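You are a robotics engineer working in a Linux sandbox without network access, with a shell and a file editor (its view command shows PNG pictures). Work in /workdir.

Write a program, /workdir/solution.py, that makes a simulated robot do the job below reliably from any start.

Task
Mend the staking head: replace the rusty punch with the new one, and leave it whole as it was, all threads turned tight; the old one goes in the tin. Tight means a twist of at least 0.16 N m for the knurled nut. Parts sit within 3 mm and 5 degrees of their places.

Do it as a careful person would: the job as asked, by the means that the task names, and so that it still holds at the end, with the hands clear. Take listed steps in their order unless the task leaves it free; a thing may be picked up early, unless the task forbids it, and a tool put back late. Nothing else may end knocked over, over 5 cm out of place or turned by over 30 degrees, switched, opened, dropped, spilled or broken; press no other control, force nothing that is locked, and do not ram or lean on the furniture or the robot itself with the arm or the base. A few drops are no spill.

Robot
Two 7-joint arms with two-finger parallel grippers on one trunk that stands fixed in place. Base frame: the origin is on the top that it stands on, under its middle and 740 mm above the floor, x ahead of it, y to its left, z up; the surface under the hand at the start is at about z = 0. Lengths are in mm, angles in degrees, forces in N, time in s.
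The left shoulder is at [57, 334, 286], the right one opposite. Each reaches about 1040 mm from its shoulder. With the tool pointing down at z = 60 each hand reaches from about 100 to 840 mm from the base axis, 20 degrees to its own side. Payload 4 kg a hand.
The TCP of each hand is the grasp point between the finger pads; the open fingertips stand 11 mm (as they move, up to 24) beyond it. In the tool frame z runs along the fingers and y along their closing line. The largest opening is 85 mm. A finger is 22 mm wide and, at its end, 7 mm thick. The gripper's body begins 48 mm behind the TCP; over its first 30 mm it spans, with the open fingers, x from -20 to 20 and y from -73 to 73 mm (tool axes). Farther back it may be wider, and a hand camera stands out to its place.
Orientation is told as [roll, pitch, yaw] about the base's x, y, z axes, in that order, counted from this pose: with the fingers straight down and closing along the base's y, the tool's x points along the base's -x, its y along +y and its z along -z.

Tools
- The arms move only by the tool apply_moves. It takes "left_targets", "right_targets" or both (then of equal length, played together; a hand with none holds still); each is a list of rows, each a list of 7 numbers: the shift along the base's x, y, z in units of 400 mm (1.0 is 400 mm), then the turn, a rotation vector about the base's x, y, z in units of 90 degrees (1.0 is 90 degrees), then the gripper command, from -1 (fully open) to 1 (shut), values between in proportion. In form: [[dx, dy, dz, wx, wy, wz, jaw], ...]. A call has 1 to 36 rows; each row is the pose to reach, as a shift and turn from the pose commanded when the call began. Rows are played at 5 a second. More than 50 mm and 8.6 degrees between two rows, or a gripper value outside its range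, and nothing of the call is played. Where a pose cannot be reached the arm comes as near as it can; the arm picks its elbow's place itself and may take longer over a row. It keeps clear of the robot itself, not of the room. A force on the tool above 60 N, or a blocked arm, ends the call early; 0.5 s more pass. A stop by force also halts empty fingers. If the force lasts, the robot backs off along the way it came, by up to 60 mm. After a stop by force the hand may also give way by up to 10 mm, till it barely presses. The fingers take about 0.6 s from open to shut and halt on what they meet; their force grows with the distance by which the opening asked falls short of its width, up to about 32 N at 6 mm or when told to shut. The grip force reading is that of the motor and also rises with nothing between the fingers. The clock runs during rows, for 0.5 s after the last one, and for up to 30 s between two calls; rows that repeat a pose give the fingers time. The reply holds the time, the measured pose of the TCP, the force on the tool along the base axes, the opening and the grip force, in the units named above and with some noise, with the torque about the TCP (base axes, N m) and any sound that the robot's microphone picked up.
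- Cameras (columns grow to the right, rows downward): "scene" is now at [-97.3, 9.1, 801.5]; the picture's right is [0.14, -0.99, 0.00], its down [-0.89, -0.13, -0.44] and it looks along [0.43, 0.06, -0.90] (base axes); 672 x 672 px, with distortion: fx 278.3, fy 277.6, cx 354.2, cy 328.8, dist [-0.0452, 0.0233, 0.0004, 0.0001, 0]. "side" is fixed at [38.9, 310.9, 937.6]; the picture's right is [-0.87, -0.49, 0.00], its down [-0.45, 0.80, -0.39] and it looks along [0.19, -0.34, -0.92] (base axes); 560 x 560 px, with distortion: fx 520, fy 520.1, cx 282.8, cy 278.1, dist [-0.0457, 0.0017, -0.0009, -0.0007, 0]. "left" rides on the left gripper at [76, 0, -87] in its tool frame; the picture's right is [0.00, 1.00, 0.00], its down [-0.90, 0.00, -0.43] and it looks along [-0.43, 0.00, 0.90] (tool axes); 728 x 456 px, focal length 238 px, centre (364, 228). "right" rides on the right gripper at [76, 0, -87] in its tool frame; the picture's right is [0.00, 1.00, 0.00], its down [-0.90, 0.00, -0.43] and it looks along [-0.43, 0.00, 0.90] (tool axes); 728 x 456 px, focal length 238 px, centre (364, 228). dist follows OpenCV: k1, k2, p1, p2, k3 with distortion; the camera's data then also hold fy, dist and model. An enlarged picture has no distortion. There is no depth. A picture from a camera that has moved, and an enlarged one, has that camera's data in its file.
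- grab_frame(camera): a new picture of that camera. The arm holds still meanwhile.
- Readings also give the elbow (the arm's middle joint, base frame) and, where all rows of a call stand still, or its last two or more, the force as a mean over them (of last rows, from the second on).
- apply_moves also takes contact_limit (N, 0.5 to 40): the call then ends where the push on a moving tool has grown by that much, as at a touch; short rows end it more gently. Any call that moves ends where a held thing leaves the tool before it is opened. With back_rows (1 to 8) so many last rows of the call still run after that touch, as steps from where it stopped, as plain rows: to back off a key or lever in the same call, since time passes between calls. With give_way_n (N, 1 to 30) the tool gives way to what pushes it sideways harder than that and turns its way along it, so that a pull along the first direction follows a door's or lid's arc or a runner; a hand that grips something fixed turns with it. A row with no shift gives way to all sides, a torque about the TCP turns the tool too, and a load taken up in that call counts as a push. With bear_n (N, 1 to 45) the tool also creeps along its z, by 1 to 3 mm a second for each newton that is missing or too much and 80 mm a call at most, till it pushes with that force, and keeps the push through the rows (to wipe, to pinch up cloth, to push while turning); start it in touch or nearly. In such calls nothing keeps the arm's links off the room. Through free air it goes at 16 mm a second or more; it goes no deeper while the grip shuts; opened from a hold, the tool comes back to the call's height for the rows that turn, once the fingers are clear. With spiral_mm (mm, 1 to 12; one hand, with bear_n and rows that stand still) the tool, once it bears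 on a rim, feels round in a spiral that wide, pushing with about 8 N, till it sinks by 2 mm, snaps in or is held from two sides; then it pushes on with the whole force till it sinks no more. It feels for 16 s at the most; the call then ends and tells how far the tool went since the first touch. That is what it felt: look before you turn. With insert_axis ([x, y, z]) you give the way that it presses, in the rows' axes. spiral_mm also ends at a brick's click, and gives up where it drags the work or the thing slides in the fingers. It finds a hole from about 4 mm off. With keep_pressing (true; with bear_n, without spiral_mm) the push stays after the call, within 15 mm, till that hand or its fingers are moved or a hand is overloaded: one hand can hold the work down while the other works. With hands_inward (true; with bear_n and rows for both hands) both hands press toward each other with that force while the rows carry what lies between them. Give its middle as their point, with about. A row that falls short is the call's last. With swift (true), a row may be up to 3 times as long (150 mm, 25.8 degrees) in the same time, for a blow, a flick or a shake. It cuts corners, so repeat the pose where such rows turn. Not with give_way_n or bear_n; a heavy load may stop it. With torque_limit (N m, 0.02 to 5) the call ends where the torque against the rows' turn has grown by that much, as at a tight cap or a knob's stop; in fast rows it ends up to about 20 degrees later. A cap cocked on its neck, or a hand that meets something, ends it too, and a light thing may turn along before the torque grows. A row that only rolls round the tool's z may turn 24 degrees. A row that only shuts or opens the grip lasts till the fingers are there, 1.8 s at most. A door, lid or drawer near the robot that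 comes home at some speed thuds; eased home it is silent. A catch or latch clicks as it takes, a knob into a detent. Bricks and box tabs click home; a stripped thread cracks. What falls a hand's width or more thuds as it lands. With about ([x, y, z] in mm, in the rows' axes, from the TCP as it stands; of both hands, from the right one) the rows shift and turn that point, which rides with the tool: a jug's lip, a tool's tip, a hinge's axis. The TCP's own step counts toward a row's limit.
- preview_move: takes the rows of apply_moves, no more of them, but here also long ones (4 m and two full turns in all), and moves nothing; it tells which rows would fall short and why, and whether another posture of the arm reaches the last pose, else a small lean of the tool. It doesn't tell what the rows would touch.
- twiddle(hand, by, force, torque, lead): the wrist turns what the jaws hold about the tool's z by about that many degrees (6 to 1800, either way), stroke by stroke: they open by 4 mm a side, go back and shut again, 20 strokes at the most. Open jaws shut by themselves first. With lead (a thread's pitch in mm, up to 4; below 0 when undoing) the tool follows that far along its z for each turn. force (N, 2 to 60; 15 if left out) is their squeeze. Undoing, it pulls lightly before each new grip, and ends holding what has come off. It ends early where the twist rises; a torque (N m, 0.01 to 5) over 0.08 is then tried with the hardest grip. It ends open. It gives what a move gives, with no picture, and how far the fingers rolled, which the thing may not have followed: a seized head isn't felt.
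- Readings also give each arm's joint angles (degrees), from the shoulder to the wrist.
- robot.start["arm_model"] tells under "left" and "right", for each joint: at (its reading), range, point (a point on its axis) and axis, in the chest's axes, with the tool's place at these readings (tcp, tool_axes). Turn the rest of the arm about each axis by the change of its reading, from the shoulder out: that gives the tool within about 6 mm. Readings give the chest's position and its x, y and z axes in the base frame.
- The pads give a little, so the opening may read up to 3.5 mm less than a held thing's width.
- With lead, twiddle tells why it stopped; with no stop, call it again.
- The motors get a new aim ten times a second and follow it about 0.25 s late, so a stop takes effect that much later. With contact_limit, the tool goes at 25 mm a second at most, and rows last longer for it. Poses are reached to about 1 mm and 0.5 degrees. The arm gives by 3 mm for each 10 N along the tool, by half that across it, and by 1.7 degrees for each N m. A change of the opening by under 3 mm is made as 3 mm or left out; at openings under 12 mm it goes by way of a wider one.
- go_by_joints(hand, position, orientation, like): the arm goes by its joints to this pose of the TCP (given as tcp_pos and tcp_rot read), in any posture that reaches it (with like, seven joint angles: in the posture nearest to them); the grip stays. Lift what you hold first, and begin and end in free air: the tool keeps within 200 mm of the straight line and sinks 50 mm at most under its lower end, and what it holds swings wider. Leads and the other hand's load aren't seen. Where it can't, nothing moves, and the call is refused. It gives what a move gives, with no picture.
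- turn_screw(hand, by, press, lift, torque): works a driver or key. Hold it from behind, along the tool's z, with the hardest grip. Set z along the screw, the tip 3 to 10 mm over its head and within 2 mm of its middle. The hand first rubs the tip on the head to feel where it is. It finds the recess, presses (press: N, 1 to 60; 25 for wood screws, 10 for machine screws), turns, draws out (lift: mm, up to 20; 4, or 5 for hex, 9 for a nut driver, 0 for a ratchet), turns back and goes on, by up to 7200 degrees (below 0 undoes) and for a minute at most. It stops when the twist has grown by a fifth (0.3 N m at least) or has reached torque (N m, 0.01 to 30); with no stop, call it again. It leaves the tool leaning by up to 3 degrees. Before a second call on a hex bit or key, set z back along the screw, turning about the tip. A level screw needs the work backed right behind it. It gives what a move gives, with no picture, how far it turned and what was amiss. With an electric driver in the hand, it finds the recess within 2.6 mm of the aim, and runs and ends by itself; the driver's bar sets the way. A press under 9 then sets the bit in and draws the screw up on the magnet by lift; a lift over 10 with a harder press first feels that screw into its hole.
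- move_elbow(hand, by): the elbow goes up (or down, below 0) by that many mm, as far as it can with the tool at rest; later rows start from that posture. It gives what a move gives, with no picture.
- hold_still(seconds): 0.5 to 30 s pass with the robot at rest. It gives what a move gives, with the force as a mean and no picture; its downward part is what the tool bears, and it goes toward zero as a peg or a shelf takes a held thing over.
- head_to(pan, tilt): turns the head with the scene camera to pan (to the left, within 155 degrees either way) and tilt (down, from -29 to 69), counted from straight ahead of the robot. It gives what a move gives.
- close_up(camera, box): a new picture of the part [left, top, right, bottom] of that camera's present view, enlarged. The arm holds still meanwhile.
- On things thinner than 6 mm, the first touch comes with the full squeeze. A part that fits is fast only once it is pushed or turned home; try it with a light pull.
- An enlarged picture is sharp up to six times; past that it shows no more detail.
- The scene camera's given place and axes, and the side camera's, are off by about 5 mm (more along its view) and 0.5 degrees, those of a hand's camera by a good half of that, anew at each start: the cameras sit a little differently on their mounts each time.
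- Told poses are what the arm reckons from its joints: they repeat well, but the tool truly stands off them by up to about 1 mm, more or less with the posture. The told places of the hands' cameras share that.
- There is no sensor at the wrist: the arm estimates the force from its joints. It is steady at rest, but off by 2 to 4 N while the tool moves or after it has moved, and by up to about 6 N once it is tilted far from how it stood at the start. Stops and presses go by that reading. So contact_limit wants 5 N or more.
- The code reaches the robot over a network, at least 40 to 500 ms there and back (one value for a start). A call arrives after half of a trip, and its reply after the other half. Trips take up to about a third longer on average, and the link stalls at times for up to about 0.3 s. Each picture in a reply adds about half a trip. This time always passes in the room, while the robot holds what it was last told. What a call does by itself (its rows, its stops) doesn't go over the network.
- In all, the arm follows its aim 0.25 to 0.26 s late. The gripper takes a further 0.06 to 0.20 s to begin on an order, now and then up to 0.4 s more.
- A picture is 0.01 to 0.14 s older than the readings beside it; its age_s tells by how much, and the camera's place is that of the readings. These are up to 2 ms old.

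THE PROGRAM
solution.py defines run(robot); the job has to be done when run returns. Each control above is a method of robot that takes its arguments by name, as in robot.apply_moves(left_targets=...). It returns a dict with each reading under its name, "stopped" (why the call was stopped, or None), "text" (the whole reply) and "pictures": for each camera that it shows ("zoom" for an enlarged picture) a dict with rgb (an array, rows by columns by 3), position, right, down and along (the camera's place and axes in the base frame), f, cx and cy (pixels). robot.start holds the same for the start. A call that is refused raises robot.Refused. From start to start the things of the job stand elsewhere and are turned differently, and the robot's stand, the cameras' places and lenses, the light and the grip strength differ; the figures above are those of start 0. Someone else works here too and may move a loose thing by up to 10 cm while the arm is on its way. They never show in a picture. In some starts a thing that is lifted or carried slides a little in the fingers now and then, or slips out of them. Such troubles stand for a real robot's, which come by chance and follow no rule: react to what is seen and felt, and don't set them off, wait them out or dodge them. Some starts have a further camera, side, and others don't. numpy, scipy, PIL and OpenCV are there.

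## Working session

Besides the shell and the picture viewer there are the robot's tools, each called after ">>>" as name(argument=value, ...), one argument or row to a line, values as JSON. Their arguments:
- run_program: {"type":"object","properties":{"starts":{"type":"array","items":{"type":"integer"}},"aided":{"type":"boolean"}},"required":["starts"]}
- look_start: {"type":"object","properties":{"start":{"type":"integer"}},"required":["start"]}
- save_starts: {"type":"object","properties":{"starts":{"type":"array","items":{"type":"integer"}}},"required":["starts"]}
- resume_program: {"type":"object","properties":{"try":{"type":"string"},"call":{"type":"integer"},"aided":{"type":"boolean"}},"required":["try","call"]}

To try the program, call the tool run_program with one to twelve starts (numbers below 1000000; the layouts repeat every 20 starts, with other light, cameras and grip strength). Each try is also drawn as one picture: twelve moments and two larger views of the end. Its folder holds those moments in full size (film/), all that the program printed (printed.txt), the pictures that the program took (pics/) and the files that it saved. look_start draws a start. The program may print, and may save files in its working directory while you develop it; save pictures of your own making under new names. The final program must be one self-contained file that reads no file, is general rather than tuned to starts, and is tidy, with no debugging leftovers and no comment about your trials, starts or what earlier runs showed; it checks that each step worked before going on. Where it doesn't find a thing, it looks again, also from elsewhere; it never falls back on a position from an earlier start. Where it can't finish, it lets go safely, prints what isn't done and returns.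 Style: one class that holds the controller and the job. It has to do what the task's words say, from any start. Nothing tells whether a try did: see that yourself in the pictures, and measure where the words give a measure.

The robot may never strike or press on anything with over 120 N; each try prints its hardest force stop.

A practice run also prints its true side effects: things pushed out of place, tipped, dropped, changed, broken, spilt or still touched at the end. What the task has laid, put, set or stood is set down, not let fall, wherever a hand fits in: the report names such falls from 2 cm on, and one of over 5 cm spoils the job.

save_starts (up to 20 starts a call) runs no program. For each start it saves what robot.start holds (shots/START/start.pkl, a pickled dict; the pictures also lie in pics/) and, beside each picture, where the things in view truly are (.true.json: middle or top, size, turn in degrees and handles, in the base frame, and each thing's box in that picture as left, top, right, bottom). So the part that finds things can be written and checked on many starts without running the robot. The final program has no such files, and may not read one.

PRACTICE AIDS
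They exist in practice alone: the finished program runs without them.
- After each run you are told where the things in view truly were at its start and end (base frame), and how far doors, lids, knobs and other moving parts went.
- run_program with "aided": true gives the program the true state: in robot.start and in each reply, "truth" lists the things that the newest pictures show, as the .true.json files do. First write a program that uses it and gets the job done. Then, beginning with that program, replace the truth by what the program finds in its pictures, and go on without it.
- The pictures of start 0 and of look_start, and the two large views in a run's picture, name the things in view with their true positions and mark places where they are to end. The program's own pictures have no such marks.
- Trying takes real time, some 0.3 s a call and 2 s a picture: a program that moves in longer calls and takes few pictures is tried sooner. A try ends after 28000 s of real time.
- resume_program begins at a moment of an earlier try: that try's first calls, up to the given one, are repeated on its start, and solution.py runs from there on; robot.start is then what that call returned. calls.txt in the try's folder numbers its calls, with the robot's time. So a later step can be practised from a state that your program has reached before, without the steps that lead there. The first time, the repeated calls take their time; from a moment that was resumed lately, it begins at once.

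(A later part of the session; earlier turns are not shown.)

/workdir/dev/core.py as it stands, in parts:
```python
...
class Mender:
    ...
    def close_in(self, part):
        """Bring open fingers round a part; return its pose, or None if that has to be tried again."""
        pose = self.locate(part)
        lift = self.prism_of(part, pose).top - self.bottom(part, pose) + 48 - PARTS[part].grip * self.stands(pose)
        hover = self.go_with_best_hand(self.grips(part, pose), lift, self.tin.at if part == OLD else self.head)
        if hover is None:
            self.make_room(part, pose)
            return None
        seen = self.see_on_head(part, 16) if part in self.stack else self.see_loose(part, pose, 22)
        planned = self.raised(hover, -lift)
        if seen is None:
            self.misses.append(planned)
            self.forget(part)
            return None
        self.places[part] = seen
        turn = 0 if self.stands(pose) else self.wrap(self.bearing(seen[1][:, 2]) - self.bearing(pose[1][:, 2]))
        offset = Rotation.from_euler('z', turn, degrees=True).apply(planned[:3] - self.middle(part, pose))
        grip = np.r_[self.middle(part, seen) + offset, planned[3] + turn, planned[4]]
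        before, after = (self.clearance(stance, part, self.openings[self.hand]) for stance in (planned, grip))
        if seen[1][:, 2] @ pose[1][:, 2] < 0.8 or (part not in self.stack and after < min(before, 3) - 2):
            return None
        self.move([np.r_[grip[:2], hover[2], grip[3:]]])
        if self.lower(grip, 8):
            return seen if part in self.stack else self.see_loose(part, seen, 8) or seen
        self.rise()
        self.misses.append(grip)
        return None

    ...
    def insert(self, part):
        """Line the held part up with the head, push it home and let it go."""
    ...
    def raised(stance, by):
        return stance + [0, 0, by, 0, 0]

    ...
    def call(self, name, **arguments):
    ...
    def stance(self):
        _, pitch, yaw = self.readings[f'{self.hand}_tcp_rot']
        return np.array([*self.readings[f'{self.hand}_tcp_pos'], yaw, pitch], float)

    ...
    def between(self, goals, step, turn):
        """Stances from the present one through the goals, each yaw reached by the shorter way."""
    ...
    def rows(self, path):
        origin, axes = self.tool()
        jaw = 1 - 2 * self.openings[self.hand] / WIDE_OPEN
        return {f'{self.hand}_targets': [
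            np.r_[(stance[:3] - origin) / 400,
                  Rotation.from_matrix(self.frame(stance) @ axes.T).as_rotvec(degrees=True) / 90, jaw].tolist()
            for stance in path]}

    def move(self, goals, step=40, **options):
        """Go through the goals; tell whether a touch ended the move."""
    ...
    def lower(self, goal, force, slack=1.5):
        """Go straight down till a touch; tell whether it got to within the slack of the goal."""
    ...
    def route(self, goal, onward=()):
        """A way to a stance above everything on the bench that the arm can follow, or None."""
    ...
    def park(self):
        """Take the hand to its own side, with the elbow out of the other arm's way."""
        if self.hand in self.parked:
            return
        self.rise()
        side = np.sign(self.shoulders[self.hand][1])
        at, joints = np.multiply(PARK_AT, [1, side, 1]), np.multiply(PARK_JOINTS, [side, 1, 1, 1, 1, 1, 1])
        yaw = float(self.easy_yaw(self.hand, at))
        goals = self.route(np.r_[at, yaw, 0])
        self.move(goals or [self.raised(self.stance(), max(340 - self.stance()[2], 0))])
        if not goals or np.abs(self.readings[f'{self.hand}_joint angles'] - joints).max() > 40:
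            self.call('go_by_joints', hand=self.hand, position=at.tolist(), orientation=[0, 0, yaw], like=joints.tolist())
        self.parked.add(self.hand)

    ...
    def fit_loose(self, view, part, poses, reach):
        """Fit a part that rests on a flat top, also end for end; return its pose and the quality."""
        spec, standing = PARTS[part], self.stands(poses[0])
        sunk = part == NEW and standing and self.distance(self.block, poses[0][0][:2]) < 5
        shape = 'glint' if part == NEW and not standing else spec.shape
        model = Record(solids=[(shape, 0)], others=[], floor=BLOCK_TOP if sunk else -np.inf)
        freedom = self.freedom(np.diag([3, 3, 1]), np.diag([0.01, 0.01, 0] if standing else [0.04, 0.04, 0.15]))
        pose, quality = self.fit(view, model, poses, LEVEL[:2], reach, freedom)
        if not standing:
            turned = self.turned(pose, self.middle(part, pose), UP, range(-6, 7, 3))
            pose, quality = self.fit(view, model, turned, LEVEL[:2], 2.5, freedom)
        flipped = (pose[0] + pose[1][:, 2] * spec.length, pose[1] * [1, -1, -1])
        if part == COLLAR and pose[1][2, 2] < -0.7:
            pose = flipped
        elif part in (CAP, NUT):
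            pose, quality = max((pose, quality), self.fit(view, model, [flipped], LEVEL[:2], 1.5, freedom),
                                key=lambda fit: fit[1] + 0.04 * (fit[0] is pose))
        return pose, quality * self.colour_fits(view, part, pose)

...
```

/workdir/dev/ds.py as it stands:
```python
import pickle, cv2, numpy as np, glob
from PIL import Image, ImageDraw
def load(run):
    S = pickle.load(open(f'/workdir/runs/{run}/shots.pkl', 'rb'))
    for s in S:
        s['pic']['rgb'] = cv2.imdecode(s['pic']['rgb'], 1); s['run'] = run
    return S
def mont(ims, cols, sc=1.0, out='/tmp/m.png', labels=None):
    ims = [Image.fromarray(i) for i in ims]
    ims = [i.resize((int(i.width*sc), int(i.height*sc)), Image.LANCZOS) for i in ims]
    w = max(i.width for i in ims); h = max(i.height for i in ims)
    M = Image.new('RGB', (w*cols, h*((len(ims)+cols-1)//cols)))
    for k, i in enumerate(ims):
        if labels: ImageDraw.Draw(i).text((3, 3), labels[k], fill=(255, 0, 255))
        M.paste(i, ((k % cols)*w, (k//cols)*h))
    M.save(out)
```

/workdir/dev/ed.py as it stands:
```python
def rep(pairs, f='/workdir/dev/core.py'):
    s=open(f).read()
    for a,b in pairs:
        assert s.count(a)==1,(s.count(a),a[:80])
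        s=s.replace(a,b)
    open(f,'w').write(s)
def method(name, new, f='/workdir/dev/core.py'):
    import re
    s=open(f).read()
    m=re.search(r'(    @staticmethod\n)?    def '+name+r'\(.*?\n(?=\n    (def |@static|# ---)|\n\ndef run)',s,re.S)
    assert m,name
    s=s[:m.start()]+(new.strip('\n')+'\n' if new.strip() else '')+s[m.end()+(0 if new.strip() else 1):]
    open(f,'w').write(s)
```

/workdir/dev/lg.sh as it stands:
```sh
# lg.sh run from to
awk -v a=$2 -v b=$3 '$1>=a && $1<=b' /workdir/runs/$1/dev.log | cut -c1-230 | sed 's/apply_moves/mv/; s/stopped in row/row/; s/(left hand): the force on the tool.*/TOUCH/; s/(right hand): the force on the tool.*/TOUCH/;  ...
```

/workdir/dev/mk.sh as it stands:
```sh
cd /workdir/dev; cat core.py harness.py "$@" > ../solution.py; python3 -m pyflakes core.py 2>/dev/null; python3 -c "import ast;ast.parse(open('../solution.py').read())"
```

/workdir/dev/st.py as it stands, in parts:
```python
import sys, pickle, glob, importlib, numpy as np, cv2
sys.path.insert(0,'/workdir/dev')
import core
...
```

```bash
cd /workdir; sh dev/lg.sh 026_start45 200 275 | cut -c1-260
```

```text
200 t445 r mv [172.6,-0.3,203.8,-30,0.1] w 70.0 F [1.3,-1.1,-0.3]   
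201 t446 r mv [172.8,0.7,203.6,-29.9,0.1] w 70.0 F [1.7,-2.6,0.0]   
201 t446 r   went cost 8 (best 8) opening 70
202 t446 r   fit v38 ['holder'] n 1 reach 8 at [172.8,0,0.9] axis [0,0,1.0] moved [-0.3,-0.3,0.9] q 0.82 0.2s
202 t446 r   fit v38 ['punch'] n 9 reach 0.5 at [172.3,0.5,105.4] axis [0,0,1.0] moved [-0.5,0.4,10.5] q 0.16 0.1s
202 t446 r sightings v36 new punch [[112.0,66.0,0.0],[222.0,-22.0,14.0],[92.0,74.0,0.0],[72.0,194.0,16.0]] ([98.0,72.0,5.0],67.0,90)
204 t450 r mv [112.5,65.7,204.5,-90.1,-0.4] w 70.0 F [3.0,-1.2,1.9]   
205 t451 r mv [112.2,66.0,204.0,-89.9,0.2] w 70.0 F [2.6,-0.8,1.2]   
205 t451 r   went cost 1 (best 1) opening 70
206 t451 r   fit v39 ['punch'] n 1 reach 26.0 at [126.1,58.7,0.0] axis [0,0,1.0] moved [14.1,-7.3,0.0] q 0.09 0.2s
206 t451 r   fit v39 ['glint'] n 36 reach 26.0 at [121.4,64.2,4.7] axis [-0.94,0.33,-0.03] moved [33.4,-1.8,-0.3] q 0.65 0.6s
206 t451 r   fit v39 ['glint'] n 5 reach 2.5 at [120.6,62.1,4.5] axis [-0.93,0.37,-0.04] moved [0.2,0.3,-0.1] q 0.70 0.1s
206 t451 r   fit v39 ['glint'] n 72 reach 26.0 at [119.9,62.3,5.2] axis [-0.82,0.46,0.33] moved [30.6,-6.0,-16.4] q 0.59 1.2s
206 t451 r   fit v39 ['glint'] n 5 reach 2.5 at [119.9,62.3,5.3] axis [-0.83,0.46,0.33] moved [1.3,2.0,0.1] q 0.61 0.1s
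206 t451 r found [98.4 71.1  3.6] [-0.93  0.37 -0.04] ([98.0,72.0,5.0],67.0,90)
208 t458 r mv [112.4,65.2,189.8,-21.9,20.0] w 70.0 F [3.3,-0.1,1.7]   
209 t460 r mv [112.9,65.3,84.1,-22.1,20.0] w 28.8 F [2.3,0.6,2.0]   
209 t460 r   went cost 341 (best 341) opening 29
210 t460 r   fit v40 ['glint'] n 1 reach 22 at [120.8,60.8,3.9] axis [-0.92,0.39,-0.08] moved [0.2,-1.3,-0.6] q 0.58 0.2s
210 t460 r   fit v40 ['glint'] n 5 reach 2.5 at [120.8,60.5,3.7] axis [-0.9,0.41,-0.11] moved [1.1,2.0,-0.2] q 0.67 0.1s
211 t462 r mv [113.9,63.8,84.9,-24.7,20.1] w 28.8 F [2.8,0,1.8]   
212 t467 r mv [113.0,63.6,26.0,-24.7,20.1] w 28.8 F [3.7,-1.4,1.8] {'cl': 8} row 17 TOUCH
213 t468 r mv [113.3,63.8,26.0,-24.7,20.1] w 28.8 F [2.9,-1.3,1.4] {'cl': 8} row 2 TOUCH
214 t471 r mv [113.6,64.1,190.1,-24.4,19.8] w 28.8 F [4.0,-1.4,0.1]   
216 t473 r mv [114.8,63.1,189.6,-24.4,19.9] w 28.8 F [3.8,-2.6,1.7]   
217 t475 r mv [114.5,63.9,84.9,-24.9,20.0] w 28.8 F [2.7,-0.4,2.3]   
217 t475 r   went cost 601 (best 601) opening 29
218 t475 r   fit v41 ['glint'] n 1 reach 22 at [120.6,60.5,3.7] axis [-0.9,0.41,-0.11] moved [-0.3,-0.1,-0.0] q 0.67 0.2s
218 t475 r   fit v41 ['glint'] n 5 reach 2.5 at [120.5,60.5,3.8] axis [-0.9,0.41,-0.12] moved [1.2,2.2,0.0] q 0.67 0.1s
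219 t477 r mv [114.6,62.7,85.2,-24.7,20.2] w 28.8 F [1.7,0.6,0.6]   
220 t482 r mv [114.4,64.0,26.0,-24.3,20.0] w 28.8 F [1.6,-2.7,4.1] {'cl': 8}  
221 t483 r mv [114.4,63.8,26.0,-24.7,20.0] w 28.8 F [1.9,-0.6,8.2] {'cl': 8}  
222 t486 r mv [114.8,62.9,187.3,-24.8,19.9] w 28.8 F [1.7,-0.4,1.9]   
224 t488 r mv [114.7,63.5,188.9,-24.8,20.0] w 28.8 F [2.2,-1.1,0.9]   
225 t490 r mv [113.4,62.9,86.1,-24.8,20.0] w 28.8 F [2.6,0.5,1.1]   
225 t490 r   went cost 852 (best 852) opening 29
226 t490 r   fit v42 ['glint'] n 1 reach 22 at [120.6,60.8,3.8] axis [-0.9,0.41,-0.12] moved [0.1,0.3,-0.0] q 0.67 0.2s
226 t490 r   fit v42 ['glint'] n 5 reach 2.5 at [120.6,60.8,3.8] axis [-0.9,0.41,-0.12] moved [1.2,2.2,-0.0] q 0.67 0.1s
227 t491 r mv [114.8,63.7,84.9,-24.1,20.2] w 28.8 F [3.7,-0.4,2.1]   
228 t496 r mv [114.9,63.6,26.0,-24.8,19.9] w 28.8 F [1.9,-2.0,7.4] {'cl': 8}  
229 t497 r mv [114.9,63.7,25.9,-24.8,19.9] w 28.8 F [1.5,-2.5,11.0] {'cl': 8}  
230 t497 r   fit v43 ['glint'] n 1 reach 8 at [121.3,60.4,3.7] axis [-0.9,0.41,-0.15] moved [0.7,-0.4,-0.1] q 0.45 0.2s
230 t497 r   fit v43 ['glint'] n 5 reach 2.5 at [121.9,61.5,3.4] axis [-0.91,0.37,-0.17] moved [1.8,3.4,-0.3] q 0.55 0.1s
231 t500 r mv [114.7,63.8,26.6,-24.6,19.8] w 9.6 F [1.1,-1.3,9.3]   
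232 t502 r mv [114.4,63.2,38.1,-24.7,19.8] w 9.6 F [1.8,-1.4,1.1] {'cl': 25}  
233 t502 r preview short: row 7 (row 7: joint 4 at its end (1 is at the shoulder); short by 35.0 mm and 265.0 degrees; another posture of the arm reaches the last pose)
235 t509 r mv [293.8,-64.1,200.3,-146.7,25.4] w 9.6 F [4.8,-0.9,-0.1]   
236 t513 r mv [219.8,-161.8,201.2,120.1,29.7] w 9.6 F [3.2,0.3,-2.2]   
237 t515 r mv [220,-163.0,53.2,119.8,29.7] w 9.6 F [1.1,-3.1,-1.1]   
237 t515 r   went cost 185 (best 185) opening 0
238 t515 r   fit v44 ['punch'] n 1 reach 0.3 at [219.4,-160.5,29.5] axis [0.49,-0.87,0.0] moved [0.5,-0.3,-0.3] q 0.54 0.2s
238 t515 r   fit v44 ['punch'] n 13 reach 8 at [219.7,-161.4,28.6] axis [0.49,-0.86,0.17] moved [0.9,-1.2,3.8] q 0.59 0.3s
238 t515 r hold new punch [-14.2  -0.   19.2] pitch 29.7  ([231.0,-182.0,35.0],-113.0,80)
239 t517 r mv [220,-161.5,49.2,120.2,29.8] w 9.6 F [3.9,-3.0,-1.2]   
240 t521 r mv [219.1,-161.1,27.0,119.7,29.7] w 9.6 F [2.7,-0.9,1.7] {'cl': 6} row 15 TOUCH
241 t522 r mv [219.1,-161.1,26.9,119.7,29.7] w 29.6 F [2.8,-1.4,1.1]   
242 t524 r mv [218.4,-161.1,84.2,119.7,29.6] w 29.6 F [2.0,-1.9,-0.7]   
243 t524 r   fit v45 ['glint'] n 1 reach 8 at [217.2,-160.2,5.1] axis [0.51,-0.86,0.0] moved [-0.5,-1.6,0.1] q 0.66 0.2s
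243 t524 r   fit v45 ['glint'] n 5 reach 2.5 at [217.2,-160.2,5.1] axis [0.51,-0.86,0.0] moved [-2.2,-1.2,0.0] q 0.65 0.1s
244 t524 r preview short: row 3,4,5,6,7 (row 3: joint 4 at its end (1 is at the shoulder); short by 2.0 mm and 8.0 degrees; another posture of the arm reaches the last pose)
245 t524 r preview short: row 3,4,5,6,7 (row 3: joint 4 at its end (1 is at the shoulder); short by 12.0 mm and 6.0 degrees; another posture of the arm reaches the last pose)
247 t530 r mv [230.1,-181.8,189.9,120.7,-29.7] w 29.6 F [4.3,1.7,1.4]   
248 t531 r mv [229.5,-181.7,84.1,120.4,-30.0] w 29.6 F [2.2,1.3,2.2]   
248 t531 r   went cost 269 (best 110) opening 29
249 t531 r   fit v46 ['glint'] n 1 reach 22 at [217.9,-159.0,5.5] axis [0.48,-0.88,0.0] moved [0.7,1.2,0.4] q 0.63 0.2s
249 t531 r   fit v46 ['glint'] n 5 reach 2.5 at [218.1,-159.3,5.8] axis [0.48,-0.88,0.01] moved [-2.1,-1.4,0.3] q 0.63 0.1s
250 t533 r mv [230.6,-180.3,84.1,118.8,-30.2] w 29.6 F [2.6,0.4,2.7]   
251 t537 r mv [229.7,-181.7,27.4,118.8,-30.2] w 29.6 F [4.4,-0.7,2.6] {'cl': 8}  
252 t537 r   fit v47 ['glint'] n 1 reach 8 at [217.3,-158.3,5.9] axis [0.49,-0.87,0.0] moved [-0.9,1.0,0.1] q 0.46 0.2s
252 t537 r   fit v47 ['glint'] n 5 reach 2.5 at [216.8,-158.2,5.6] axis [0.53,-0.85,0.01] moved [-2.7,-1.0,-0.3] q 0.49 0.1s
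253 t540 r mv [230,-181.9,27.5,118.8,-30.2] w 9.6 F [4.8,0.1,2.6]   
254 t541 r mv [230.1,-181.6,42.6,118.8,-30.2] w 9.6 F [3.7,2.6,2.3] {'cl': 25}  
256 t550 r mv [167.3,-143.5,192.1,-39.8,59.8] w 9.6 F [3.9,1.7,2.1]   
257 t552 r mv [165.8,-144.7,51.6,-40.4,59.7] w 9.6 F [2.9,0.7,3.0]   
257 t552 r   went cost 119 (best 119) opening 0
258 t552 r   fit v48 ['punch'] n 1 reach 0.3 at [148.3,-129.8,25.0] axis [0,0,1.0] moved [-0.8,0.6,0.4] q 0.61 0.2s
258 t552 r   fit v48 ['punch'] n 13 reach 8 at [148.1,-129.6,24.4] axis [0,0.01,1.0] moved [-1.0,0.8,4.9] q 0.62 0.3s
258 t552 r hold new punch [-11.3   0.   33. ] pitch 59.6  ([149.0,-130,50.0],123.0,0)
259 t554 r mv [167.5,-144.3,46.1,-39.8,59.2] w 9.6 F [3.2,2.4,2.6]   
260 t558 r mv [167.6,-144.4,25.7,-40.3,59.6] w 9.6 F [3.9,-1.1,3.1] {'cl': 6} row 14 TOUCH
261 t560 r mv [167.6,-144.4,25.7,-40.2,59.6] w 29.6 F [3.6,-0.9,2.1]   
262 t561 r mv [167.4,-144.7,118.2,-39.8,59.5] w 29.6 F [3.2,2.5,3.4]   
263 t561 r   fit v49 ['punch'] n 1 reach 8 at [150.6,-130.4,0.2] axis [0,1.0] moved [0.3,-0.7,0.2] q 0.79 0.2s
264 t564 r mv [167.6,-144.2,184.9,-40,59.6] w 29.6 F [3.0,3.3,1.0]   
265 t564 r preview short: row 7 (row 7: joint 6 at its end (1 is at the shoulder); short by 49.0 mm and 221.0 degrees; another posture of the arm reaches the last pose)
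266 t564 r preview short: row 7 (row 7: joint 6 at its end (1 is at the shoulder); short by 48.0 mm and 233.0 degrees; another posture of the arm reaches the last pose)
267 t566 r mv [167.7,-145.2,311.8,-39.9,59.7] w 29.6 F [2.1,0.9,1.1]   ['right hand out of reach,approached as far as the arm can: row 4 (row 4: joint 6,7 at its end (1 is at the shoulder); short by 27.0
268 t566 r preview short: row 7 (row 7: joint 3,6 at its end (1 is at the shoulder); short by 47.0 mm and 233.0 degrees; another posture of the arm reaches the last pose)
269 t566 r preview short: row 7 (row 7: joint 6 at its end (1 is at the shoulder); short by 44.0 mm and 239.0 degrees; another posture of the arm reaches the last pose)
270 t568 r mv [166.8,-145.1,312.7,-39.9,59.9] w 29.6 F [2.9,2.8,1.5]   ['right hand out of reach,approached as far as the arm can: row 1 (row 1: joint 6,7 at its end (1 is at the shoulder); short by 28.0
271 t568 r preview short: row 7 (row 7: joint 3,6 at its end (1 is at the shoulder); short by 47.0 mm and 233.0 degrees; another posture of the arm reaches the last pose)
272 t568 r preview short: row 7 (row 7: joint 6 at its end (1 is at the shoulder); short by 44.0 mm and 239.0 degrees; another posture of the arm reaches the last pose)
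273 t570 r mv [166.8,-146.3,313.7,-39.9,59.9] w 29.6 F [0.8,3.0,1.5]   ['right hand out of reach,approached as far as the arm can: row 1 (row 1: joint 6,7 at its end (1 is at the shoulder); short by 26.0
274 t570 r preview short: row 7 (row 7: joint 3,6 at its end (1 is at the shoulder); short by 47.0 mm and 234.0 degrees; another posture of the arm reaches the last pose)
275 t570 r preview short: row 7 (row 7: joint 6 at its end (1 is at the shoulder); short by 44.0 mm and 240.0 degrees; another posture of the arm reaches the last pose)
```

```bash
cd /workdir; sh dev/lg.sh 026_start49 95 165 | cut -c1-200 | grep -v "preview" ; sh dev/lg.sh 026_start49 95 165 | grep preview | cut -c1-260 | head -8
```

```text
95 t230 r   fit v14 ['collar'] n 1 reach 8 at [269.4,-169.6,0.8] axis [0,0,1.0] moved [-0.8,0.4,0.8] q 0.75 0.2s
95 t230 r ===== put the rusty punch in the tin
97 t234 r mv [157.6,-63.4,214.7,-105.1,0.0] w 34.6 F [1.3,-2.4,0.8]   
98 t236 r mv [157.8,-64.5,214.6,-104.9,0.1] w 28.7 F [1.1,-1.7,0.9]   
98 t236 r   went cost 1 (best 1) opening 29
99 t236 r   fit v15 ['holder'] n 1 reach 8 at [157.3,-64.0,0.8] axis [0,0,1.0] moved [-0.2,-0.1,0.8] q 0.70 0.2s
99 t236 r   fit v15 ['punch'] n 9 reach 0.5 at [157.4,-64.2,94.2] axis [0,0,1.0] moved [0,-0.2,-0.6] q 0.72 0.1s
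100 t237 r mv [157.8,-63.4,214.6,-104.9,-0.1] w 28.7 F [1.1,-1.7,1.0]   
101 t242 r mv [156.9,-64.3,131.9,-104.9,-0.1] w 28.7 F [0.4,-1.1,3.3] {'cl': 8}  
102 t243 r mv [157.2,-64.1,132.3,-104.9,0.1] w 9.9 F [2.2,-1.4,3.6]   
103 t245 r mv [156.5,-64.3,149.0,-104.9,-0.1] w 9.9 F [1.1,-1.5,-0.3] {'cl': 25}  
112 t248 r mv [150.1,50.2,201.8,-120.2,0.1] w 9.9 F [1.6,-2.2,0.1]   
113 t249 r mv [149.8,49.1,62.7,-119.7,-0.1] w 9.9 F [-0.2,-2.2,0.6]   
113 t249 r   went cost 83 (best 83) opening 0
114 t249 r   fit v16 ['punch'] n 1 reach 0.3 at [149.8,49.1,25.9] axis [-0.01,0,1.0] moved [-0.1,-0.7,0.5] q 0.51 0.2s
114 t249 r   fit v16 ['punch'] n 13 reach 8 at [148.9,47.2,22.5] axis [-0.01,0.01,1.0] moved [-1.1,-2.7,2.1] q 0.62 0.3s
114 t249 r hold rusty punch [-2.3  0.  40. ] pitch 0.0 SLID ([149.0,48.0,48.0],-100,1)
115 t251 r mv [151.2,52.4,59.6,-120.2,0.1] w 9.6 F [0.4,-2.5,-0.1]   
116 t254 r mv [151.7,51.7,38.1,-120.2,-0.1] w 9.6 F [1.0,-1.3,2.0] {'cl': 6} row 14 TOUCH
117 t256 r mv [151.7,51.7,38.0,-120.2,-0.1] w 29.7 F [1.1,-1.2,1.6]   
118 t257 r mv [150.9,51.8,122.5,-120.2,-0.1] w 29.7 F [2.3,-1.6,0.3]   
119 t257 r   fit v17 ['punch'] n 1 reach 8 at [151.3,51.0,-0.4] axis [0,0,1.0] moved [0.8,1.3,-0.4] q 0.91 0.2s
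120 t259 r mv [151.4,51.9,188.8,-120.2,-0.1] w 29.7 F [0.4,-1.1,0.9]   
121 t259 r mv [151.5,51.9,188.3,-120.2,-0.1] w 29.7 F [0.3,-1.0,1.0]   
123 t264 r mv [379.9,-470.4,380.9,156.9,0.2] w 29.7 F [0.7,-0.6,0.1]   
126 t270 l mv [219.9,-32.3,234.9,-150.1,0.3] w 85.1 F [-0.5,1.1,-1.3]   
127 t270 l mv [220.4,-31.8,235.0,-150.1,-0.2] w 85.1 F [0.5,1.1,-0.8]   
127 t270 l   went cost -26 (best -26) opening 85
128 t272 l mv [220.4,-31.8,234.8,-150.1,-0.2] w 85.1 F [0.4,0.9,-0.9]   
130 t273 l mv [220.4,-31.8,234.8,-150.1,-0.2] w 39.9 F [0.3,0.9,-0.9]   
132 t275 l mv [220.4,-31.8,234.8,-150.1,-0.2] w 13.9 F [0.4,0.9,-0.9]   
133 t275 l mount [-0.9  1.4  1.9] q 0.92
135 t278 l mv [151.3,52.0,190.1,-179.7,0.2] w 13.9 F [1.3,-0.7,0.1]   
136 t279 l mv [151.0,50.3,119.2,179.9,-0.3] w 29.0 F [0.2,0.7,0.3]   
136 t279 l   went cost 203 (best 203) opening 29
137 t279 l   fit v22 ['punch'] n 1 reach 22 at [150.4,50.8,-0.8] axis [0.01,0,1.0] moved [-0.9,-0.1,-0.3] q 0.94 0.2s
138 t280 l mv [151.1,50.7,119.5,180,-0.2] w 29.0 F [1.1,-0.1,0.7]   
139 t285 l mv [150.3,50.9,36.3,180,0.2] w 29.0 F [-0.1,0.5,0.6] {'cl': 8}  
140 t285 l   fit v23 ['punch'] n 1 reach 8 at [150.2,50.6,-0.6] axis [0,0,1.0] moved [-0.2,-0.2,0.2] q 0.89 0.2s
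141 t287 l mv [150.4,50.9,36.6,180,0.2] w 9.6 F [-0.1,0.3,0.7]   
142 t288 l mv [150.2,51.0,52.2,180,0.3] w 9.6 F [1.2,-0.2,-0.4] {'cl': 25}  
162 t294 l mv [220,-240.3,201.1,100,0.4] w 9.6 F [0.4,1.5,0.1]   
163 t296 l mv [220.1,-239.3,62.5,100,0.5] w 9.6 F [0.6,-1.1,0.7]   
163 t296 l   went cost 27 (best 27) opening 0
164 t296 l   fit v24 ['punch'] n 1 reach 0.3 at [219.5,-239.3,25.2] axis [0,0,1.0] moved [0.2,-0.4,-0.3] q 0.74 0.2s
164 t296 l   fit v24 ['punch'] n 13 reach 8 at [219.5,-239.4,25.1] axis [0,0,1.0] moved [0.2,-0.4,4.7] q 0.74 0.3s
164 t296 l hold rusty punch [ 0.2 -0.  37.2] pitch 0.4  ([221.0,-240,50.0],180,0)
165 t297 l mv [219.8,-239.6,56.9,100.1,0.4] w 9.6 F [0.9,0.2,0.1]   
104 t245 r preview short: row 4,5,6,7 (row 4: the arm would meet the other arm; short by 10.0 mm and 4.0 degrees; another posture of the arm reaches the last pose)
105 t245 r preview short: row 4,5,6,7 (row 4: the arm would meet the other arm; short by 20.0 mm and 4.0 degrees; another posture of the arm reaches the last pose)
106 t245 r preview short: row 4,5,6,7 (row 4: the arm would meet the other arm; short by 20.0 mm and 9.0 degrees; no clear posture reaches the last pose from here; it does with the tool turned b
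107 t245 r preview short: row 7,8,9,10 (row 7: the arm would meet the other arm; short by 33.0 mm and 215.0 degrees; no clear posture reaches the last pose from here; it does with the tool turne
108 t245 r preview short: row 7,8,9,10 (row 7: the arm would meet the other arm; short by 36.0 mm and 234.0 degrees; no clear posture reaches the last pose from here; it does with the tool turne
109 t245 r preview short: row 4,5,6,7 (row 4: the arm would meet the other arm; short by 7.0 mm and 4.0 degrees; another posture of the arm reaches the last pose)
110 t245 r preview short: row 4,5,6,7 (row 4: the arm would meet the other arm; short by 12.0 mm and 4.0 degrees; another posture of the arm reaches the last pose)
143 t288 l preview hort: row 5,6,7 (row 5: joint 4 at its end (1 is at the shoulder); short by 49.0 mm and 0.0 degrees; no clear posture reaches the last pose from here; it does with the tool tur
```

```bash
cd /workdir/dev; cat > /tmp/e.py <<'EOF'
import sys; sys.path.insert(0,'/workdir/dev')
from ed import *
rep([("""        goals = self.route(np.r_[at, yaw, 0])
        self.move(goals or [self.raised(self.stance(), max(340 - self.stance()[2], 0))])
        if not goals""", """        goals = self.route(np.r_[at, yaw, 0]) or self.route(np.r_[at, self.stance()[3], 0])
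        if goals:
            self.move(goals)
        else:
            self.call('apply_moves', **self.rows(self.between([self.stance() * [1, 1, 0, 1, 0] + [0, 0, at[2], 0, 0]], 40, 7.5)))
        if not goals"""),
("        if self.lower(grip, 8):\n", "        if self.lower(grip, 8, slack=1.5 if part in self.stack else 3.5):\n"),
("""        freedom = self.freedom(np.diag([3, 3, 1]), np.diag([0.01, 0.01, 0] if standing else [0.04, 0.04, 0.15]))
""", """        tilt, lift = (0.01, 1) if standing else (0.04, 1) if abs(poses[0][1][2, 2]) > 0.14 else (0.004, 0.2)
        freedom = self.freedom(np.diag([3, 3, lift]), np.diag([tilt, tilt, 0 if standing else 0.15]))
""")])
EOF
python3 /tmp/e.py; cat idt.py; cat st.py lv.py; ls ../runs | head -80 | tr '\n' ' '
```

```text
# offline: rerun identify on logged views
from lv import *
import re
for run in sys.argv[1:]:
    vs=V(run); L=open(f'/workdir/runs/{run}/dev.log').read().split('\n'); part=None; todo={}; st=None
    for l in L:
        if '=====' in l:
            n=int(l.split()[0]); st=f'{run}/state_{n}.pkl'
        if ' SEARCH ' in l: part=l.split(' SEARCH ')[1]
        if ' n 36 ' in l: todo.setdefault(int(l.split(' fit v')[1].split()[0]),(part,st))
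    done=[]; res=[]
    for k,(part,st) in todo.items():
        v=vs[k-1]; m=state(st); m.misses=[]; spec=PARTS[part]
        if part in m.stack: m.stack.remove(part)
        p=v.fits[0]['poses'][0][0]
        if any(np.linalg.norm(p-a)<8 and np.linalg.norm(v.eye-b)<25 and part==c for a,b,c in done) or sum(c==part for a,b,c in done)>=16: continue
        done.append((p,v.eye,part)); m.close_view=lambda *a: v
        pose,q=m.identify(part,p); t=v.truth.get(part,{}).get('centre',[0,0,-999])
        res.append((part,k,q,np.linalg.norm(m.middle(part,pose)-t),np.linalg.norm(p[:2]-t[:2])))
    for part in {r[0] for r in res}:
        print(run,part,'TRUE',['v%d %.2f e%.0f'%r[1:4] for r in res if r[0]==part and r[3]<8],'MISSED',['v%d %.2f e%.0f'%r[1:4] for r in res if r[0]==part and r[3]>=8 and r[4]<22],'FALSE',['v%d %.2f'%r[1:3] for r in sorted(res,key=lambda r:-r[2]) if r[0]==part and r[3]>=8 and r[4]>=22][:4],flush=True)
import sys, pickle, glob, importlib, numpy as np, cv2
sys.path.insert(0,'/workdir/dev')
import core
from core import *
from ds import mont
def state(path):
    m=core.Mender.__new__(core.Mender); m.__dict__.update(pickle.load(open('/workdir/runs/'+path,'rb'))); m.pan=getattr(m,"pan",0); m.misses=getattr(m,"misses",[]); return m
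def states(run): return sorted((p.split('runs/')[1] for p in glob.glob(f'/workdir/runs/{run}/state_*.pkl')), key=lambda p:int(p.split('_')[-1][:-4]))
def px(xy): 
    i=(np.array(xy[:2])-MAP[0,0])/CELL; return (int(round(MAP.shape[1]-1-i[1])), int(round(MAP.shape[0]-1-i[0])))
def show(im): return np.ascontiguousarray(im[::-1,::-1])
from st import *
class V:
    def __init__(s,run): s.d=pickle.load(open(f'/workdir/runs/{run}/views.pkl','rb'))
    def __len__(s): return len(s.d)
    def __getitem__(s,i):
        v=Record(**s.d[i]); v.rgb=cv2.imdecode(v.rgb,1); v.near=None; v.enough=30; return v
002_start0 003_start0 004_start0 005_start0 006_start0 007_start1 007_start2 007_start4 008_start2 009_start2 010_start4 011_start4 012_start4 013_start4 014_start4 015_start4 016_start4 017_start4 018_start0 018_start1 018_start11 018_start2 019_start7 020_start10 020_start12 020_start13 020_start14 020_start15 020_start16 020_start18 020_start3 020_start5 020_start6 020_start8 020_start9 021_start6 022_start6 023_start8 024_start20 024_start21 024_start22 024_start23 024_start24 024_start25 024_start27 024_start29 024_start31 024_start36 024_start37 024_start39 025_start17 025_start3 025_start9 026_start40 026_start41 026_start42 026_start43 026_start44 026_start45 026_start46 026_start48 026_start49 026_start51 026_start55 026_start57 
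```

```bash
cd /workdir/dev; timeout 550 python3 idt.py 026_start45 026_start48 026_start51 025_start17 025_start3 025_start9 024_start20 024_start21 024_start22 024_start23 2>&1 | cut -c1-260
```

```text
026_start45 new punch TRUE ['v32 0.58 e6', 'v39 0.67 e1'] MISSED [] FALSE ['v30 0.37', 'v28 0.36', 'v31 0.35', 'v29 0.32']
026_start48 brass collar TRUE ['v27 0.93 e0'] MISSED [] FALSE []
026_start48 new punch TRUE ['v49 0.63 e6'] MISSED [] FALSE ['v47 0.58', 'v48 0.48', 'v45 0.37', 'v46 0.33']
026_start48 knurled nut TRUE ['v14 1.00 e2'] MISSED [] FALSE []
026_start51 new punch TRUE ['v34 0.54 e7'] MISSED [] FALSE ['v31 0.41', 'v32 0.38', 'v30 0.36', 'v33 0.36']
026_start51 knurled nut TRUE ['v53 0.82 e1'] MISSED [] FALSE []
024_start20 guard cap TRUE ['v14 0.84 e1'] MISSED [] FALSE []
024_start20 knurled nut TRUE ['v59 0.78 e1'] MISSED [] FALSE []
024_start20 brass collar TRUE ['v42 0.94 e1'] MISSED [] FALSE []
024_start21 guard cap TRUE ['v11 0.80 e1'] MISSED [] FALSE []
024_start21 new punch TRUE ['v38 0.68 e1', 'v39 0.69 e1', 'v52 0.78 e2', 'v53 0.82 e2', 'v57 0.67 e1'] MISSED [] FALSE ['v47 0.48', 'v43 0.43', 'v59 0.43', 'v45 0.41']
024_start21 brass collar TRUE ['v109 0.94 e1'] MISSED [] FALSE []
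024_start22 rusty punch TRUE [] MISSED [] FALSE ['v39 0.42', 'v41 0.42', 'v40 0.42', 'v28 0.42']
024_start23 rusty punch TRUE ['v23 0.85 e1'] MISSED [] FALSE []
024_start23 new punch TRUE ['v36 0.57 e1', 'v39 0.64 e0'] MISSED [] FALSE ['v37 0.34', 'v38 0.23']
024_start23 knurled nut TRUE [] MISSED [] FALSE ['v105 0.62', 'v101 0.46', 'v138 0.45', 'v86 0.41']
024_start23 brass collar TRUE ['v63 0.91 e1'] MISSED [] FALSE []
```

```bash
cd /workdir; sh dev/mk.sh; tail -5 solution.py
```

```text
        d.run()
    except Exception:
        print(traceback.format_exc()[-900:])
    finally:
        pickle.dump(d.views, open('views.pkl', 'wb'))
```

>>> run_program(
  starts=[60,61,62,63,65,67,70,71,72,73,74,75],
  aided=true,
)

```text
start 60: the program ran to its end; ended at 504 s after 226 calls; force stops 0; side effects: none; picture: runs/027_start60/film.png
truly, at the start (base frame, mm): staking head middle [277.0, 8.0, 52.0], turned -124.0 degrees; new punch middle [216.0, -196.0, 30.0], turned -114.0 degrees; guard cap middle [277.0, 8.0, 108.0], turned -124.0 degrees; tin top [183.0, 233.0, 4.0], turned -87.0 degrees; staking head leaflet middle [540.0, 4.0, 133.0], turned -91.0 degrees; tin middle [183.0, 233.0, 13.0], turned -87.0 degrees; punch block middle [209.0, -193.0, 8.0], turned -114.0 degrees
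truly, at the end (base frame, mm): staking head middle [277.0, 8.0, 52.0], turned -124.0 degrees; new punch middle [277.0, 8.0, 118.0], turned -100.0 degrees; guard cap middle [277.0, 8.0, 108.0], turned -88.0 degrees; rusty punch middle [183.0, 235.0, 28.0], turned -165.0 degrees; tin top [183.0, 233.0, 4.0], turned -87.0 degrees; black hose plug middle [471.0, -457.0, 7.0], turned 0.0 degrees; blue hose plug middle [471.0, 502.0, 7.0], turned 180.0 degrees; black hose plug middle [515.0, -457.0, 7.0], turned 0.0 degrees; blue hose plug middle [515.0, 502.0, 7.0], turned -180.0 degrees; blue air hose middle [493.0, 390.0, 4.0]; black air hose middle [493.0, -345.0, 4.0]; black hose plug middle [557.0, -457.0, 7.0], turned 0.0 degrees; blue hose plug middle [557.0, 502.0, 7.0], turned -180.0 degrees
slid knurled nut 77
The staking head is mended.

start 61: the program ran to its end; ended at 552 s after 254 calls; force stops 0; side effects: none; picture: runs/027_start61/film.png
truly, at the start (base frame, mm): staking head middle [227.0, 15.0, 52.0], turned -43.0 degrees; new punch middle [205.0, -161.0, 30.0], turned -80.0 degrees; guard cap middle [227.0, 15.0, 108.0], turned -43.0 degrees; tin top [231.0, 238.0, 4.0], turned -106.0 degrees; staking head leaflet middle [540.0, 43.0, 133.0], turned -84.0 degrees; black air hose middle [493.0, -345.0, 4.0]; tin middle [231.0, 238.0, 13.0], turned -106.0 degrees; blue air hose middle [493.0, 391.0, 4.0]; punch block middle [197.0, -162.0, 8.0], turned -80.0 degrees; black hose plug middle [471.0, -457.0, 7.0], turned 0.0 degrees; black hose plug middle [515.0, -457.0, 7.0], turned 0.0 degrees; blue hose plug middle [471.0, 502.0, 7.0], turned 180.0 degrees
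truly, at the end (base frame, mm): staking head middle [227.0, 15.0, 52.0], turned -43.0 degrees; new punch middle [227.0, 15.0, 118.0], turned -66.0 degrees; guard cap middle [227.0, 15.0, 108.0], turned -48.0 degrees; rusty punch middle [233.0, 240.0, 28.0], turned -103.0 degrees; tin top [231.0, 238.0, 4.0], turned -106.0 degrees; black hose plug middle [471.0, -457.0, 7.0], turned 0.0 degrees; blue hose plug middle [471.0, 502.0, 7.0], turned 180.0 degrees; black hose plug middle [515.0, -457.0, 7.0], turned 0.0 degrees; blue hose plug middle [515.0, 502.0, 7.0], turned -180.0 degrees; blue air hose middle [493.0, 391.0, 4.0]; black air hose middle [493.0, -345.0, 4.0]; black hose plug middle [557.0, -457.0, 7.0], turned 0.0 degrees; blue hose plug middle [557.0, 502.0, 7.0], turned -180.0 degrees
Trying to fit the brass collar: the fingers closed to 0.0 mm, not on the brass collar.
search brass collar 167
The staking head is mended.

start 62: the program ran to its end; ended at 613 s after 240 calls; force stops 0; side effects: none; picture: runs/027_start62/film.png
truly, at the start (base frame, mm): staking head middle [213.0, 82.0, 52.0], turned 7.0 degrees; new punch middle [84.0, 229.0, 30.0], turned 78.0 degrees; guard cap middle [213.0, 82.0, 108.0], turned 7.0 degrees; tin top [104.0, -111.0, 4.0], turned 81.0 degrees; tin middle [104.0, -111.0, 13.0], turned 81.0 degrees
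truly, at the end (base frame, mm): staking head middle [213.0, 82.0, 52.0], turned 7.0 degrees; new punch middle [214.0, 82.0, 118.0], turned 84.0 degrees; knurled nut middle [213.0, 82.0, 115.0], turned -17.0 degrees; guard cap middle [213.0, 82.0, 108.0], turned 0.0 degrees; rusty punch middle [106.0, -109.0, 28.0], turned 47.0 degrees; tin top [104.0, -111.0, 4.0], turned 81.0 degrees
The staking head is mended.

start 63: the program ran to its end; ended at 537 s after 226 calls; force stops 0; side effects: none; picture: runs/027_start63/film.png
truly, at the start (base frame, mm): staking head middle [230.0, 73.0, 52.0], turned 100.0 degrees; new punch middle [173.0, 243.0, 30.0], turned 88.0 degrees; guard cap middle [230.0, 73.0, 108.0], turned 100.0 degrees; tin top [130.0, -184.0, 4.0], turned 91.0 degrees; tin middle [130.0, -184.0, 13.0], turned 91.0 degrees
truly, at the end (base frame, mm): staking head middle [230.0, 73.0, 52.0], turned 100.0 degrees; new punch middle [230.0, 74.0, 118.0], turned 74.0 degrees; knurled nut middle [230.0, 73.0, 115.0], turned 4.0 degrees; guard cap middle [230.0, 73.0, 108.0], turned 97.0 degrees; rusty punch middle [133.0, -182.0, 28.0], turned 142.0 degrees; tin top [130.0, -184.0, 4.0], turned 91.0 degrees
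The staking head is mended.

start 65: the program ran to its end; ended at 591 s after 231 calls; force stops 0; side effects: none; picture: runs/027_start65/film.png
truly, at the start (base frame, mm): staking head middle [173.0, 0.0, 52.0], turned 66.0 degrees; new punch middle [74.0, 192.0, 30.0], turned 100.0 degrees; guard cap middle [173.0, 0.0, 108.0], turned 66.0 degrees; tin top [19.0, -173.0, 4.0], turned 109.0 degrees
truly, at the end (base frame, mm): staking head middle [173.0, 0.0, 52.0], turned 67.0 degrees; new punch middle [173.0, 0.0, 118.0], turned -134.0 degrees; knurled nut middle [173.0, 0.0, 115.0], turned 61.0 degrees; guard cap middle [173.0, 0.0, 108.0], turned 77.0 degrees; rusty punch middle [21.0, -171.0, 28.0], turned 1.0 degrees; tin top [19.0, -173.0, 4.0], turned 109.0 degrees
The staking head is mended.

start 67: the program ran to its end; ended at 539 s after 235 calls; force stops 0; side effects: none; picture: runs/027_start67/film.png
truly, at the start (base frame, mm): staking head middle [178.0, 57.0, 52.0], turned -63.0 degrees; new punch middle [178.0, -175.0, 30.0], turned -75.0 degrees; guard cap middle [178.0, 57.0, 108.0], turned -63.0 degrees; tin top [236.0, 232.0, 4.0], turned -74.0 degrees; blue air hose middle [493.0, 391.0, 4.0]; staking head leaflet middle [532.0, -9.0, 133.0], turned -73.0 degrees; blue hose plug middle [471.0, 502.0, 7.0], turned 180.0 degrees; blue hose plug middle [515.0, 502.0, 7.0], turned -180.0 degrees; blue hose plug middle [557.0, 502.0, 7.0], turned -180.0 degrees; punch block middle [170.0, -177.0, 8.0], turned -75.0 degrees
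truly, at the end (base frame, mm): staking head middle [177.0, 57.0, 52.0], turned -64.0 degrees; new punch middle [177.0, 57.0, 118.0], turned -60.0 degrees; guard cap middle [177.0, 57.0, 108.0], turned -64.0 degrees; rusty punch middle [238.0, 233.0, 28.0], turned -98.0 degrees; tin top [236.0, 232.0, 4.0], turned -74.0 degrees; black hose plug middle [471.0, -457.0, 7.0], turned 0.0 degrees; blue hose plug middle [471.0, 502.0, 7.0], turned 180.0 degrees; black hose plug middle [515.0, -457.0, 7.0], turned 0.0 degrees; blue hose plug middle [515.0, 502.0, 7.0], turned -180.0 degrees; blue air hose middle [493.0, 391.0, 4.0]; black air hose middle [493.0, -345.0, 4.0]; blue hose plug middle [557.0, 502.0, 7.0], turned -180.0 degrees; black hose plug middle [557.0, -457.0, 7.0], turned 0.0 degrees
The staking head is mended.

start 70: the program ran to its end; ended at 527 s after 225 calls; force stops 0; side effects: none; picture: runs/027_start70/film.png
truly, at the start (base frame, mm): staking head middle [168.0, -67.0, 52.0], turned -56.0 degrees; new punch middle [159.0, -241.0, 30.0], turned -106.0 degrees; guard cap middle [168.0, -67.0, 108.0], turned -56.0 degrees; tin top [186.0, 138.0, 4.0], turned -77.0 degrees; staking head leaflet middle [478.0, -114.0, 133.0], turned -82.0 degrees; black air hose middle [443.0, -445.0, 4.0]; punch block middle [151.0, -239.0, 8.0], turned -106.0 degrees; blue air hose middle [443.0, 290.0, 4.0]
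truly, at the end (base frame, mm): staking head middle [168.0, -67.0, 52.0], turned -56.0 degrees; new punch middle [168.0, -67.0, 118.0], turned 159.0 degrees; guard cap middle [168.0, -67.0, 108.0], turned 120.0 degrees; rusty punch middle [188.0, 141.0, 28.0], turned -111.0 degrees; tin top [186.0, 138.0, 4.0], turned -77.0 degrees; blue hose plug middle [421.0, 402.0, 7.0], turned 180.0 degrees; black air hose middle [443.0, -445.0, 4.0]; black hose plug middle [421.0, -557.0, 7.0], turned 0.0 degrees; blue hose plug middle [465.0, 402.0, 7.0], turned -180.0 degrees; black hose plug middle [465.0, -557.0, 7.0], turned 0.0 degrees; blue hose plug middle [507.0, 402.0, 7.0], turned -180.0 degrees; black hose plug middle [507.0, -557.0, 7.0], turned 0.0 degrees; blue air hose middle [443.0, 290.0, 4.0]
The staking head is mended.

start 71: the program ran to its end; ended at 543 s after 232 calls; force stops 0; side effects: none; picture: runs/027_start71/film.png
truly, at the start (base frame, mm): staking head middle [181.0, 89.0, 52.0], turned 20.0 degrees; new punch middle [109.0, 234.0, 30.0], turned 92.0 degrees; guard cap middle [181.0, 89.0, 108.0], turned 20.0 degrees; tin top [68.0, -139.0, 4.0], turned 87.0 degrees; punch block middle [117.0, 235.0, 8.0], turned 92.0 degrees; tin middle [68.0, -139.0, 13.0], turned 87.0 degrees
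truly, at the end (base frame, mm): staking head middle [181.0, 89.0, 52.0], turned 20.0 degrees; new punch middle [181.0, 89.0, 118.0], turned 117.0 degrees; guard cap middle [181.0, 89.0, 108.0], turned 25.0 degrees; rusty punch middle [69.0, -137.0, 28.0], turned 60.0 degrees; tin top [68.0, -139.0, 4.0], turned 87.0 degrees
slid brass collar 90
The staking head is mended.

start 72: the program ran to its end; ended at 731 s after 337 calls; force stops 0; side effects: none; picture: runs/027_start72/film.png
truly, at the start (base frame, mm): staking head middle [292.0, 16.0, 52.0], turned -99.0 degrees; new punch middle [184.0, -174.0, 30.0], turned -111.0 degrees; guard cap middle [292.0, 16.0, 108.0], turned -99.0 degrees; tin top [190.0, 240.0, 4.0], turned -100.0 degrees; staking head leaflet middle [540.0, 0.0, 133.0], turned -82.0 degrees; tin middle [190.0, 240.0, 13.0], turned -100.0 degrees; punch block middle [177.0, -171.0, 8.0], turned -111.0 degrees; black air hose middle [493.0, -345.0, 4.0]; blue air hose middle [493.0, 391.0, 4.0]
truly, at the end (base frame, mm): staking head middle [292.0, 16.0, 52.0], turned -99.0 degrees; new punch middle [292.0, 16.0, 118.0], turned -121.0 degrees; guard cap middle [292.0, 16.0, 108.0], turned 59.0 degrees; rusty punch middle [191.0, 242.0, 28.0], turned -160.0 degrees; tin top [190.0, 240.0, 4.0], turned -100.0 degrees; black hose plug middle [471.0, -457.0, 7.0], turned 0.0 degrees; blue hose plug middle [471.0, 502.0, 7.0], turned 180.0 degrees; black hose plug middle [515.0, -457.0, 7.0], turned 0.0 degrees; blue hose plug middle [515.0, 502.0, 7.0], turned -180.0 degrees; blue air hose middle [493.0, 391.0, 4.0]; black air hose middle [493.0, -345.0, 4.0]; black hose plug middle [557.0, -457.0, 7.0],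 turned 0.0 degrees; blue hose plug middle [557.0, 502.0, 7.0], turned -180.0 degrees
Trying to take off the guard cap: the guard cap left the fingers.
search guard cap 42
slid guard cap 70
Trying to take off the knurled nut: the knurled nut left the fingers.
search knurled nut 112
The staking head is mended.

start 73: the program ran to its end; ended at 525 s after 229 calls; force stops 0; side effects: none; picture: runs/027_start73/film.png
truly, at the start (base frame, mm): staking head middle [304.0, -54.0, 52.0], turned -79.0 degrees; new punch middle [202.0, -253.0, 30.0], turned -107.0 degrees; guard cap middle [304.0, -54.0, 108.0], turned -79.0 degrees; tin top [232.0, 143.0, 4.0], turned -99.0 degrees; staking head leaflet middle [529.0, -45.0, 133.0], turned -84.0 degrees; blue air hose middle [493.0, 291.0, 4.0]; tin middle [232.0, 143.0, 13.0], turned -99.0 degrees; punch block middle [194.0, -251.0, 8.0], turned -107.0 degrees; blue hose plug middle [471.0, 402.0, 7.0], turned 180.0 degrees; blue hose plug middle [515.0, 402.0, 7.0], turned -180.0 degrees; blue hose plug middle [557.0, 402.0, 7.0], turned -180.0 degrees; black air hose middle [493.0, -445.0, 4.0]
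truly, at the end (base frame, mm): staking head middle [304.0, -54.0, 52.0], turned -79.0 degrees; new punch middle [304.0, -54.0, 118.0], turned -92.0 degrees; guard cap middle [304.0, -54.0, 108.0], turned -79.0 degrees; rusty punch middle [233.0, 145.0, 28.0], turned -124.0 degrees; tin top [232.0, 143.0, 4.0], turned -99.0 degrees; blue hose plug middle [471.0, 402.0, 7.0], turned 180.0 degrees; black hose plug middle [471.0, -557.0, 7.0], turned 0.0 degrees; black air hose middle [493.0, -445.0, 4.0]; blue hose plug middle [515.0, 402.0, 7.0], turned -180.0 degrees; black hose plug middle [515.0, -557.0, 7.0], turned 0.0 degrees; blue hose plug middle [557.0, 402.0, 7.0], turned -180.0 degrees; black hose plug middle [557.0, -557.0, 7.0], turned 0.0 degrees; blue air hose middle [493.0, 291.0, 4.0]
The staking head is mended.

start 74: the program ran to its end; ended at 520 s after 227 calls; force stops 0; side effects: none; picture: runs/027_start74/film.png
truly, at the start (base frame, mm): staking head middle [265.0, 36.0, 52.0], turned -36.0 degrees; new punch middle [206.0, -130.0, 30.0], turned -58.0 degrees; guard cap middle [265.0, 36.0, 108.0], turned -36.0 degrees; tin top [181.0, 294.0, 4.0], turned -89.0 degrees; staking head leaflet middle [531.0, 81.0, 133.0], turned -86.0 degrees; punch block middle [199.0, -135.0, 8.0], turned -58.0 degrees; black air hose middle [493.0, -295.0, 4.0]; tin middle [181.0, 294.0, 13.0], turned -89.0 degrees; blue air hose middle [493.0, 440.0, 4.0]
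truly, at the end (base frame, mm): staking head middle [265.0, 37.0, 52.0], turned -36.0 degrees; new punch middle [265.0, 36.0, 118.0], turned -43.0 degrees; guard cap middle [265.0, 37.0, 108.0], turned -30.0 degrees; rusty punch middle [182.0, 295.0, 28.0], turned -78.0 degrees; tin top [181.0, 294.0, 4.0], turned -89.0 degrees; black hose plug middle [471.0, -407.0, 7.0], turned 0.0 degrees; blue hose plug middle [471.0, 552.0, 7.0], turned 180.0 degrees; blue air hose middle [493.0, 440.0, 4.0]; black hose plug middle [515.0, -407.0, 7.0], turned 0.0 degrees; blue hose plug middle [515.0, 552.0, 7.0], turned -180.0 degrees; black hose plug middle [557.0, -407.0, 7.0], turned 0.0 degrees; blue hose plug middle [557.0, 552.0, 7.0], turned -180.0 degrees; black air hose middle [493.0, -295.0, 4.0]
The staking head is mended.

start 75: the program ran to its end; ended at 535 s after 228 calls; force stops 0; side effects: none; picture: runs/027_start75/film.png
truly, at the start (base frame, mm): staking head middle [241.0, -3.0, 52.0], turned 87.0 degrees; new punch middle [123.0, 201.0, 30.0], turned 120.0 degrees; guard cap middle [241.0, -3.0, 108.0], turned 87.0 degrees; tin top [125.0, -190.0, 4.0], turned 93.0 degrees; punch block middle [130.0, 205.0, 8.0], turned 120.0 degrees
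truly, at the end (base frame, mm): staking head middle [242.0, -4.0, 52.0], turned 86.0 degrees; new punch middle [242.0, -4.0, 118.0], turned -165.0 degrees; brass collar middle [242.0, -4.0, 124.0], turned 95.0 degrees; guard cap middle [242.0, -4.0, 108.0], turned 71.0 degrees; rusty punch middle [126.0, -189.0, 28.0], turned 125.0 degrees; tin top [125.0, -190.0, 4.0], turned 93.0 degrees
The staking head is mended.
```

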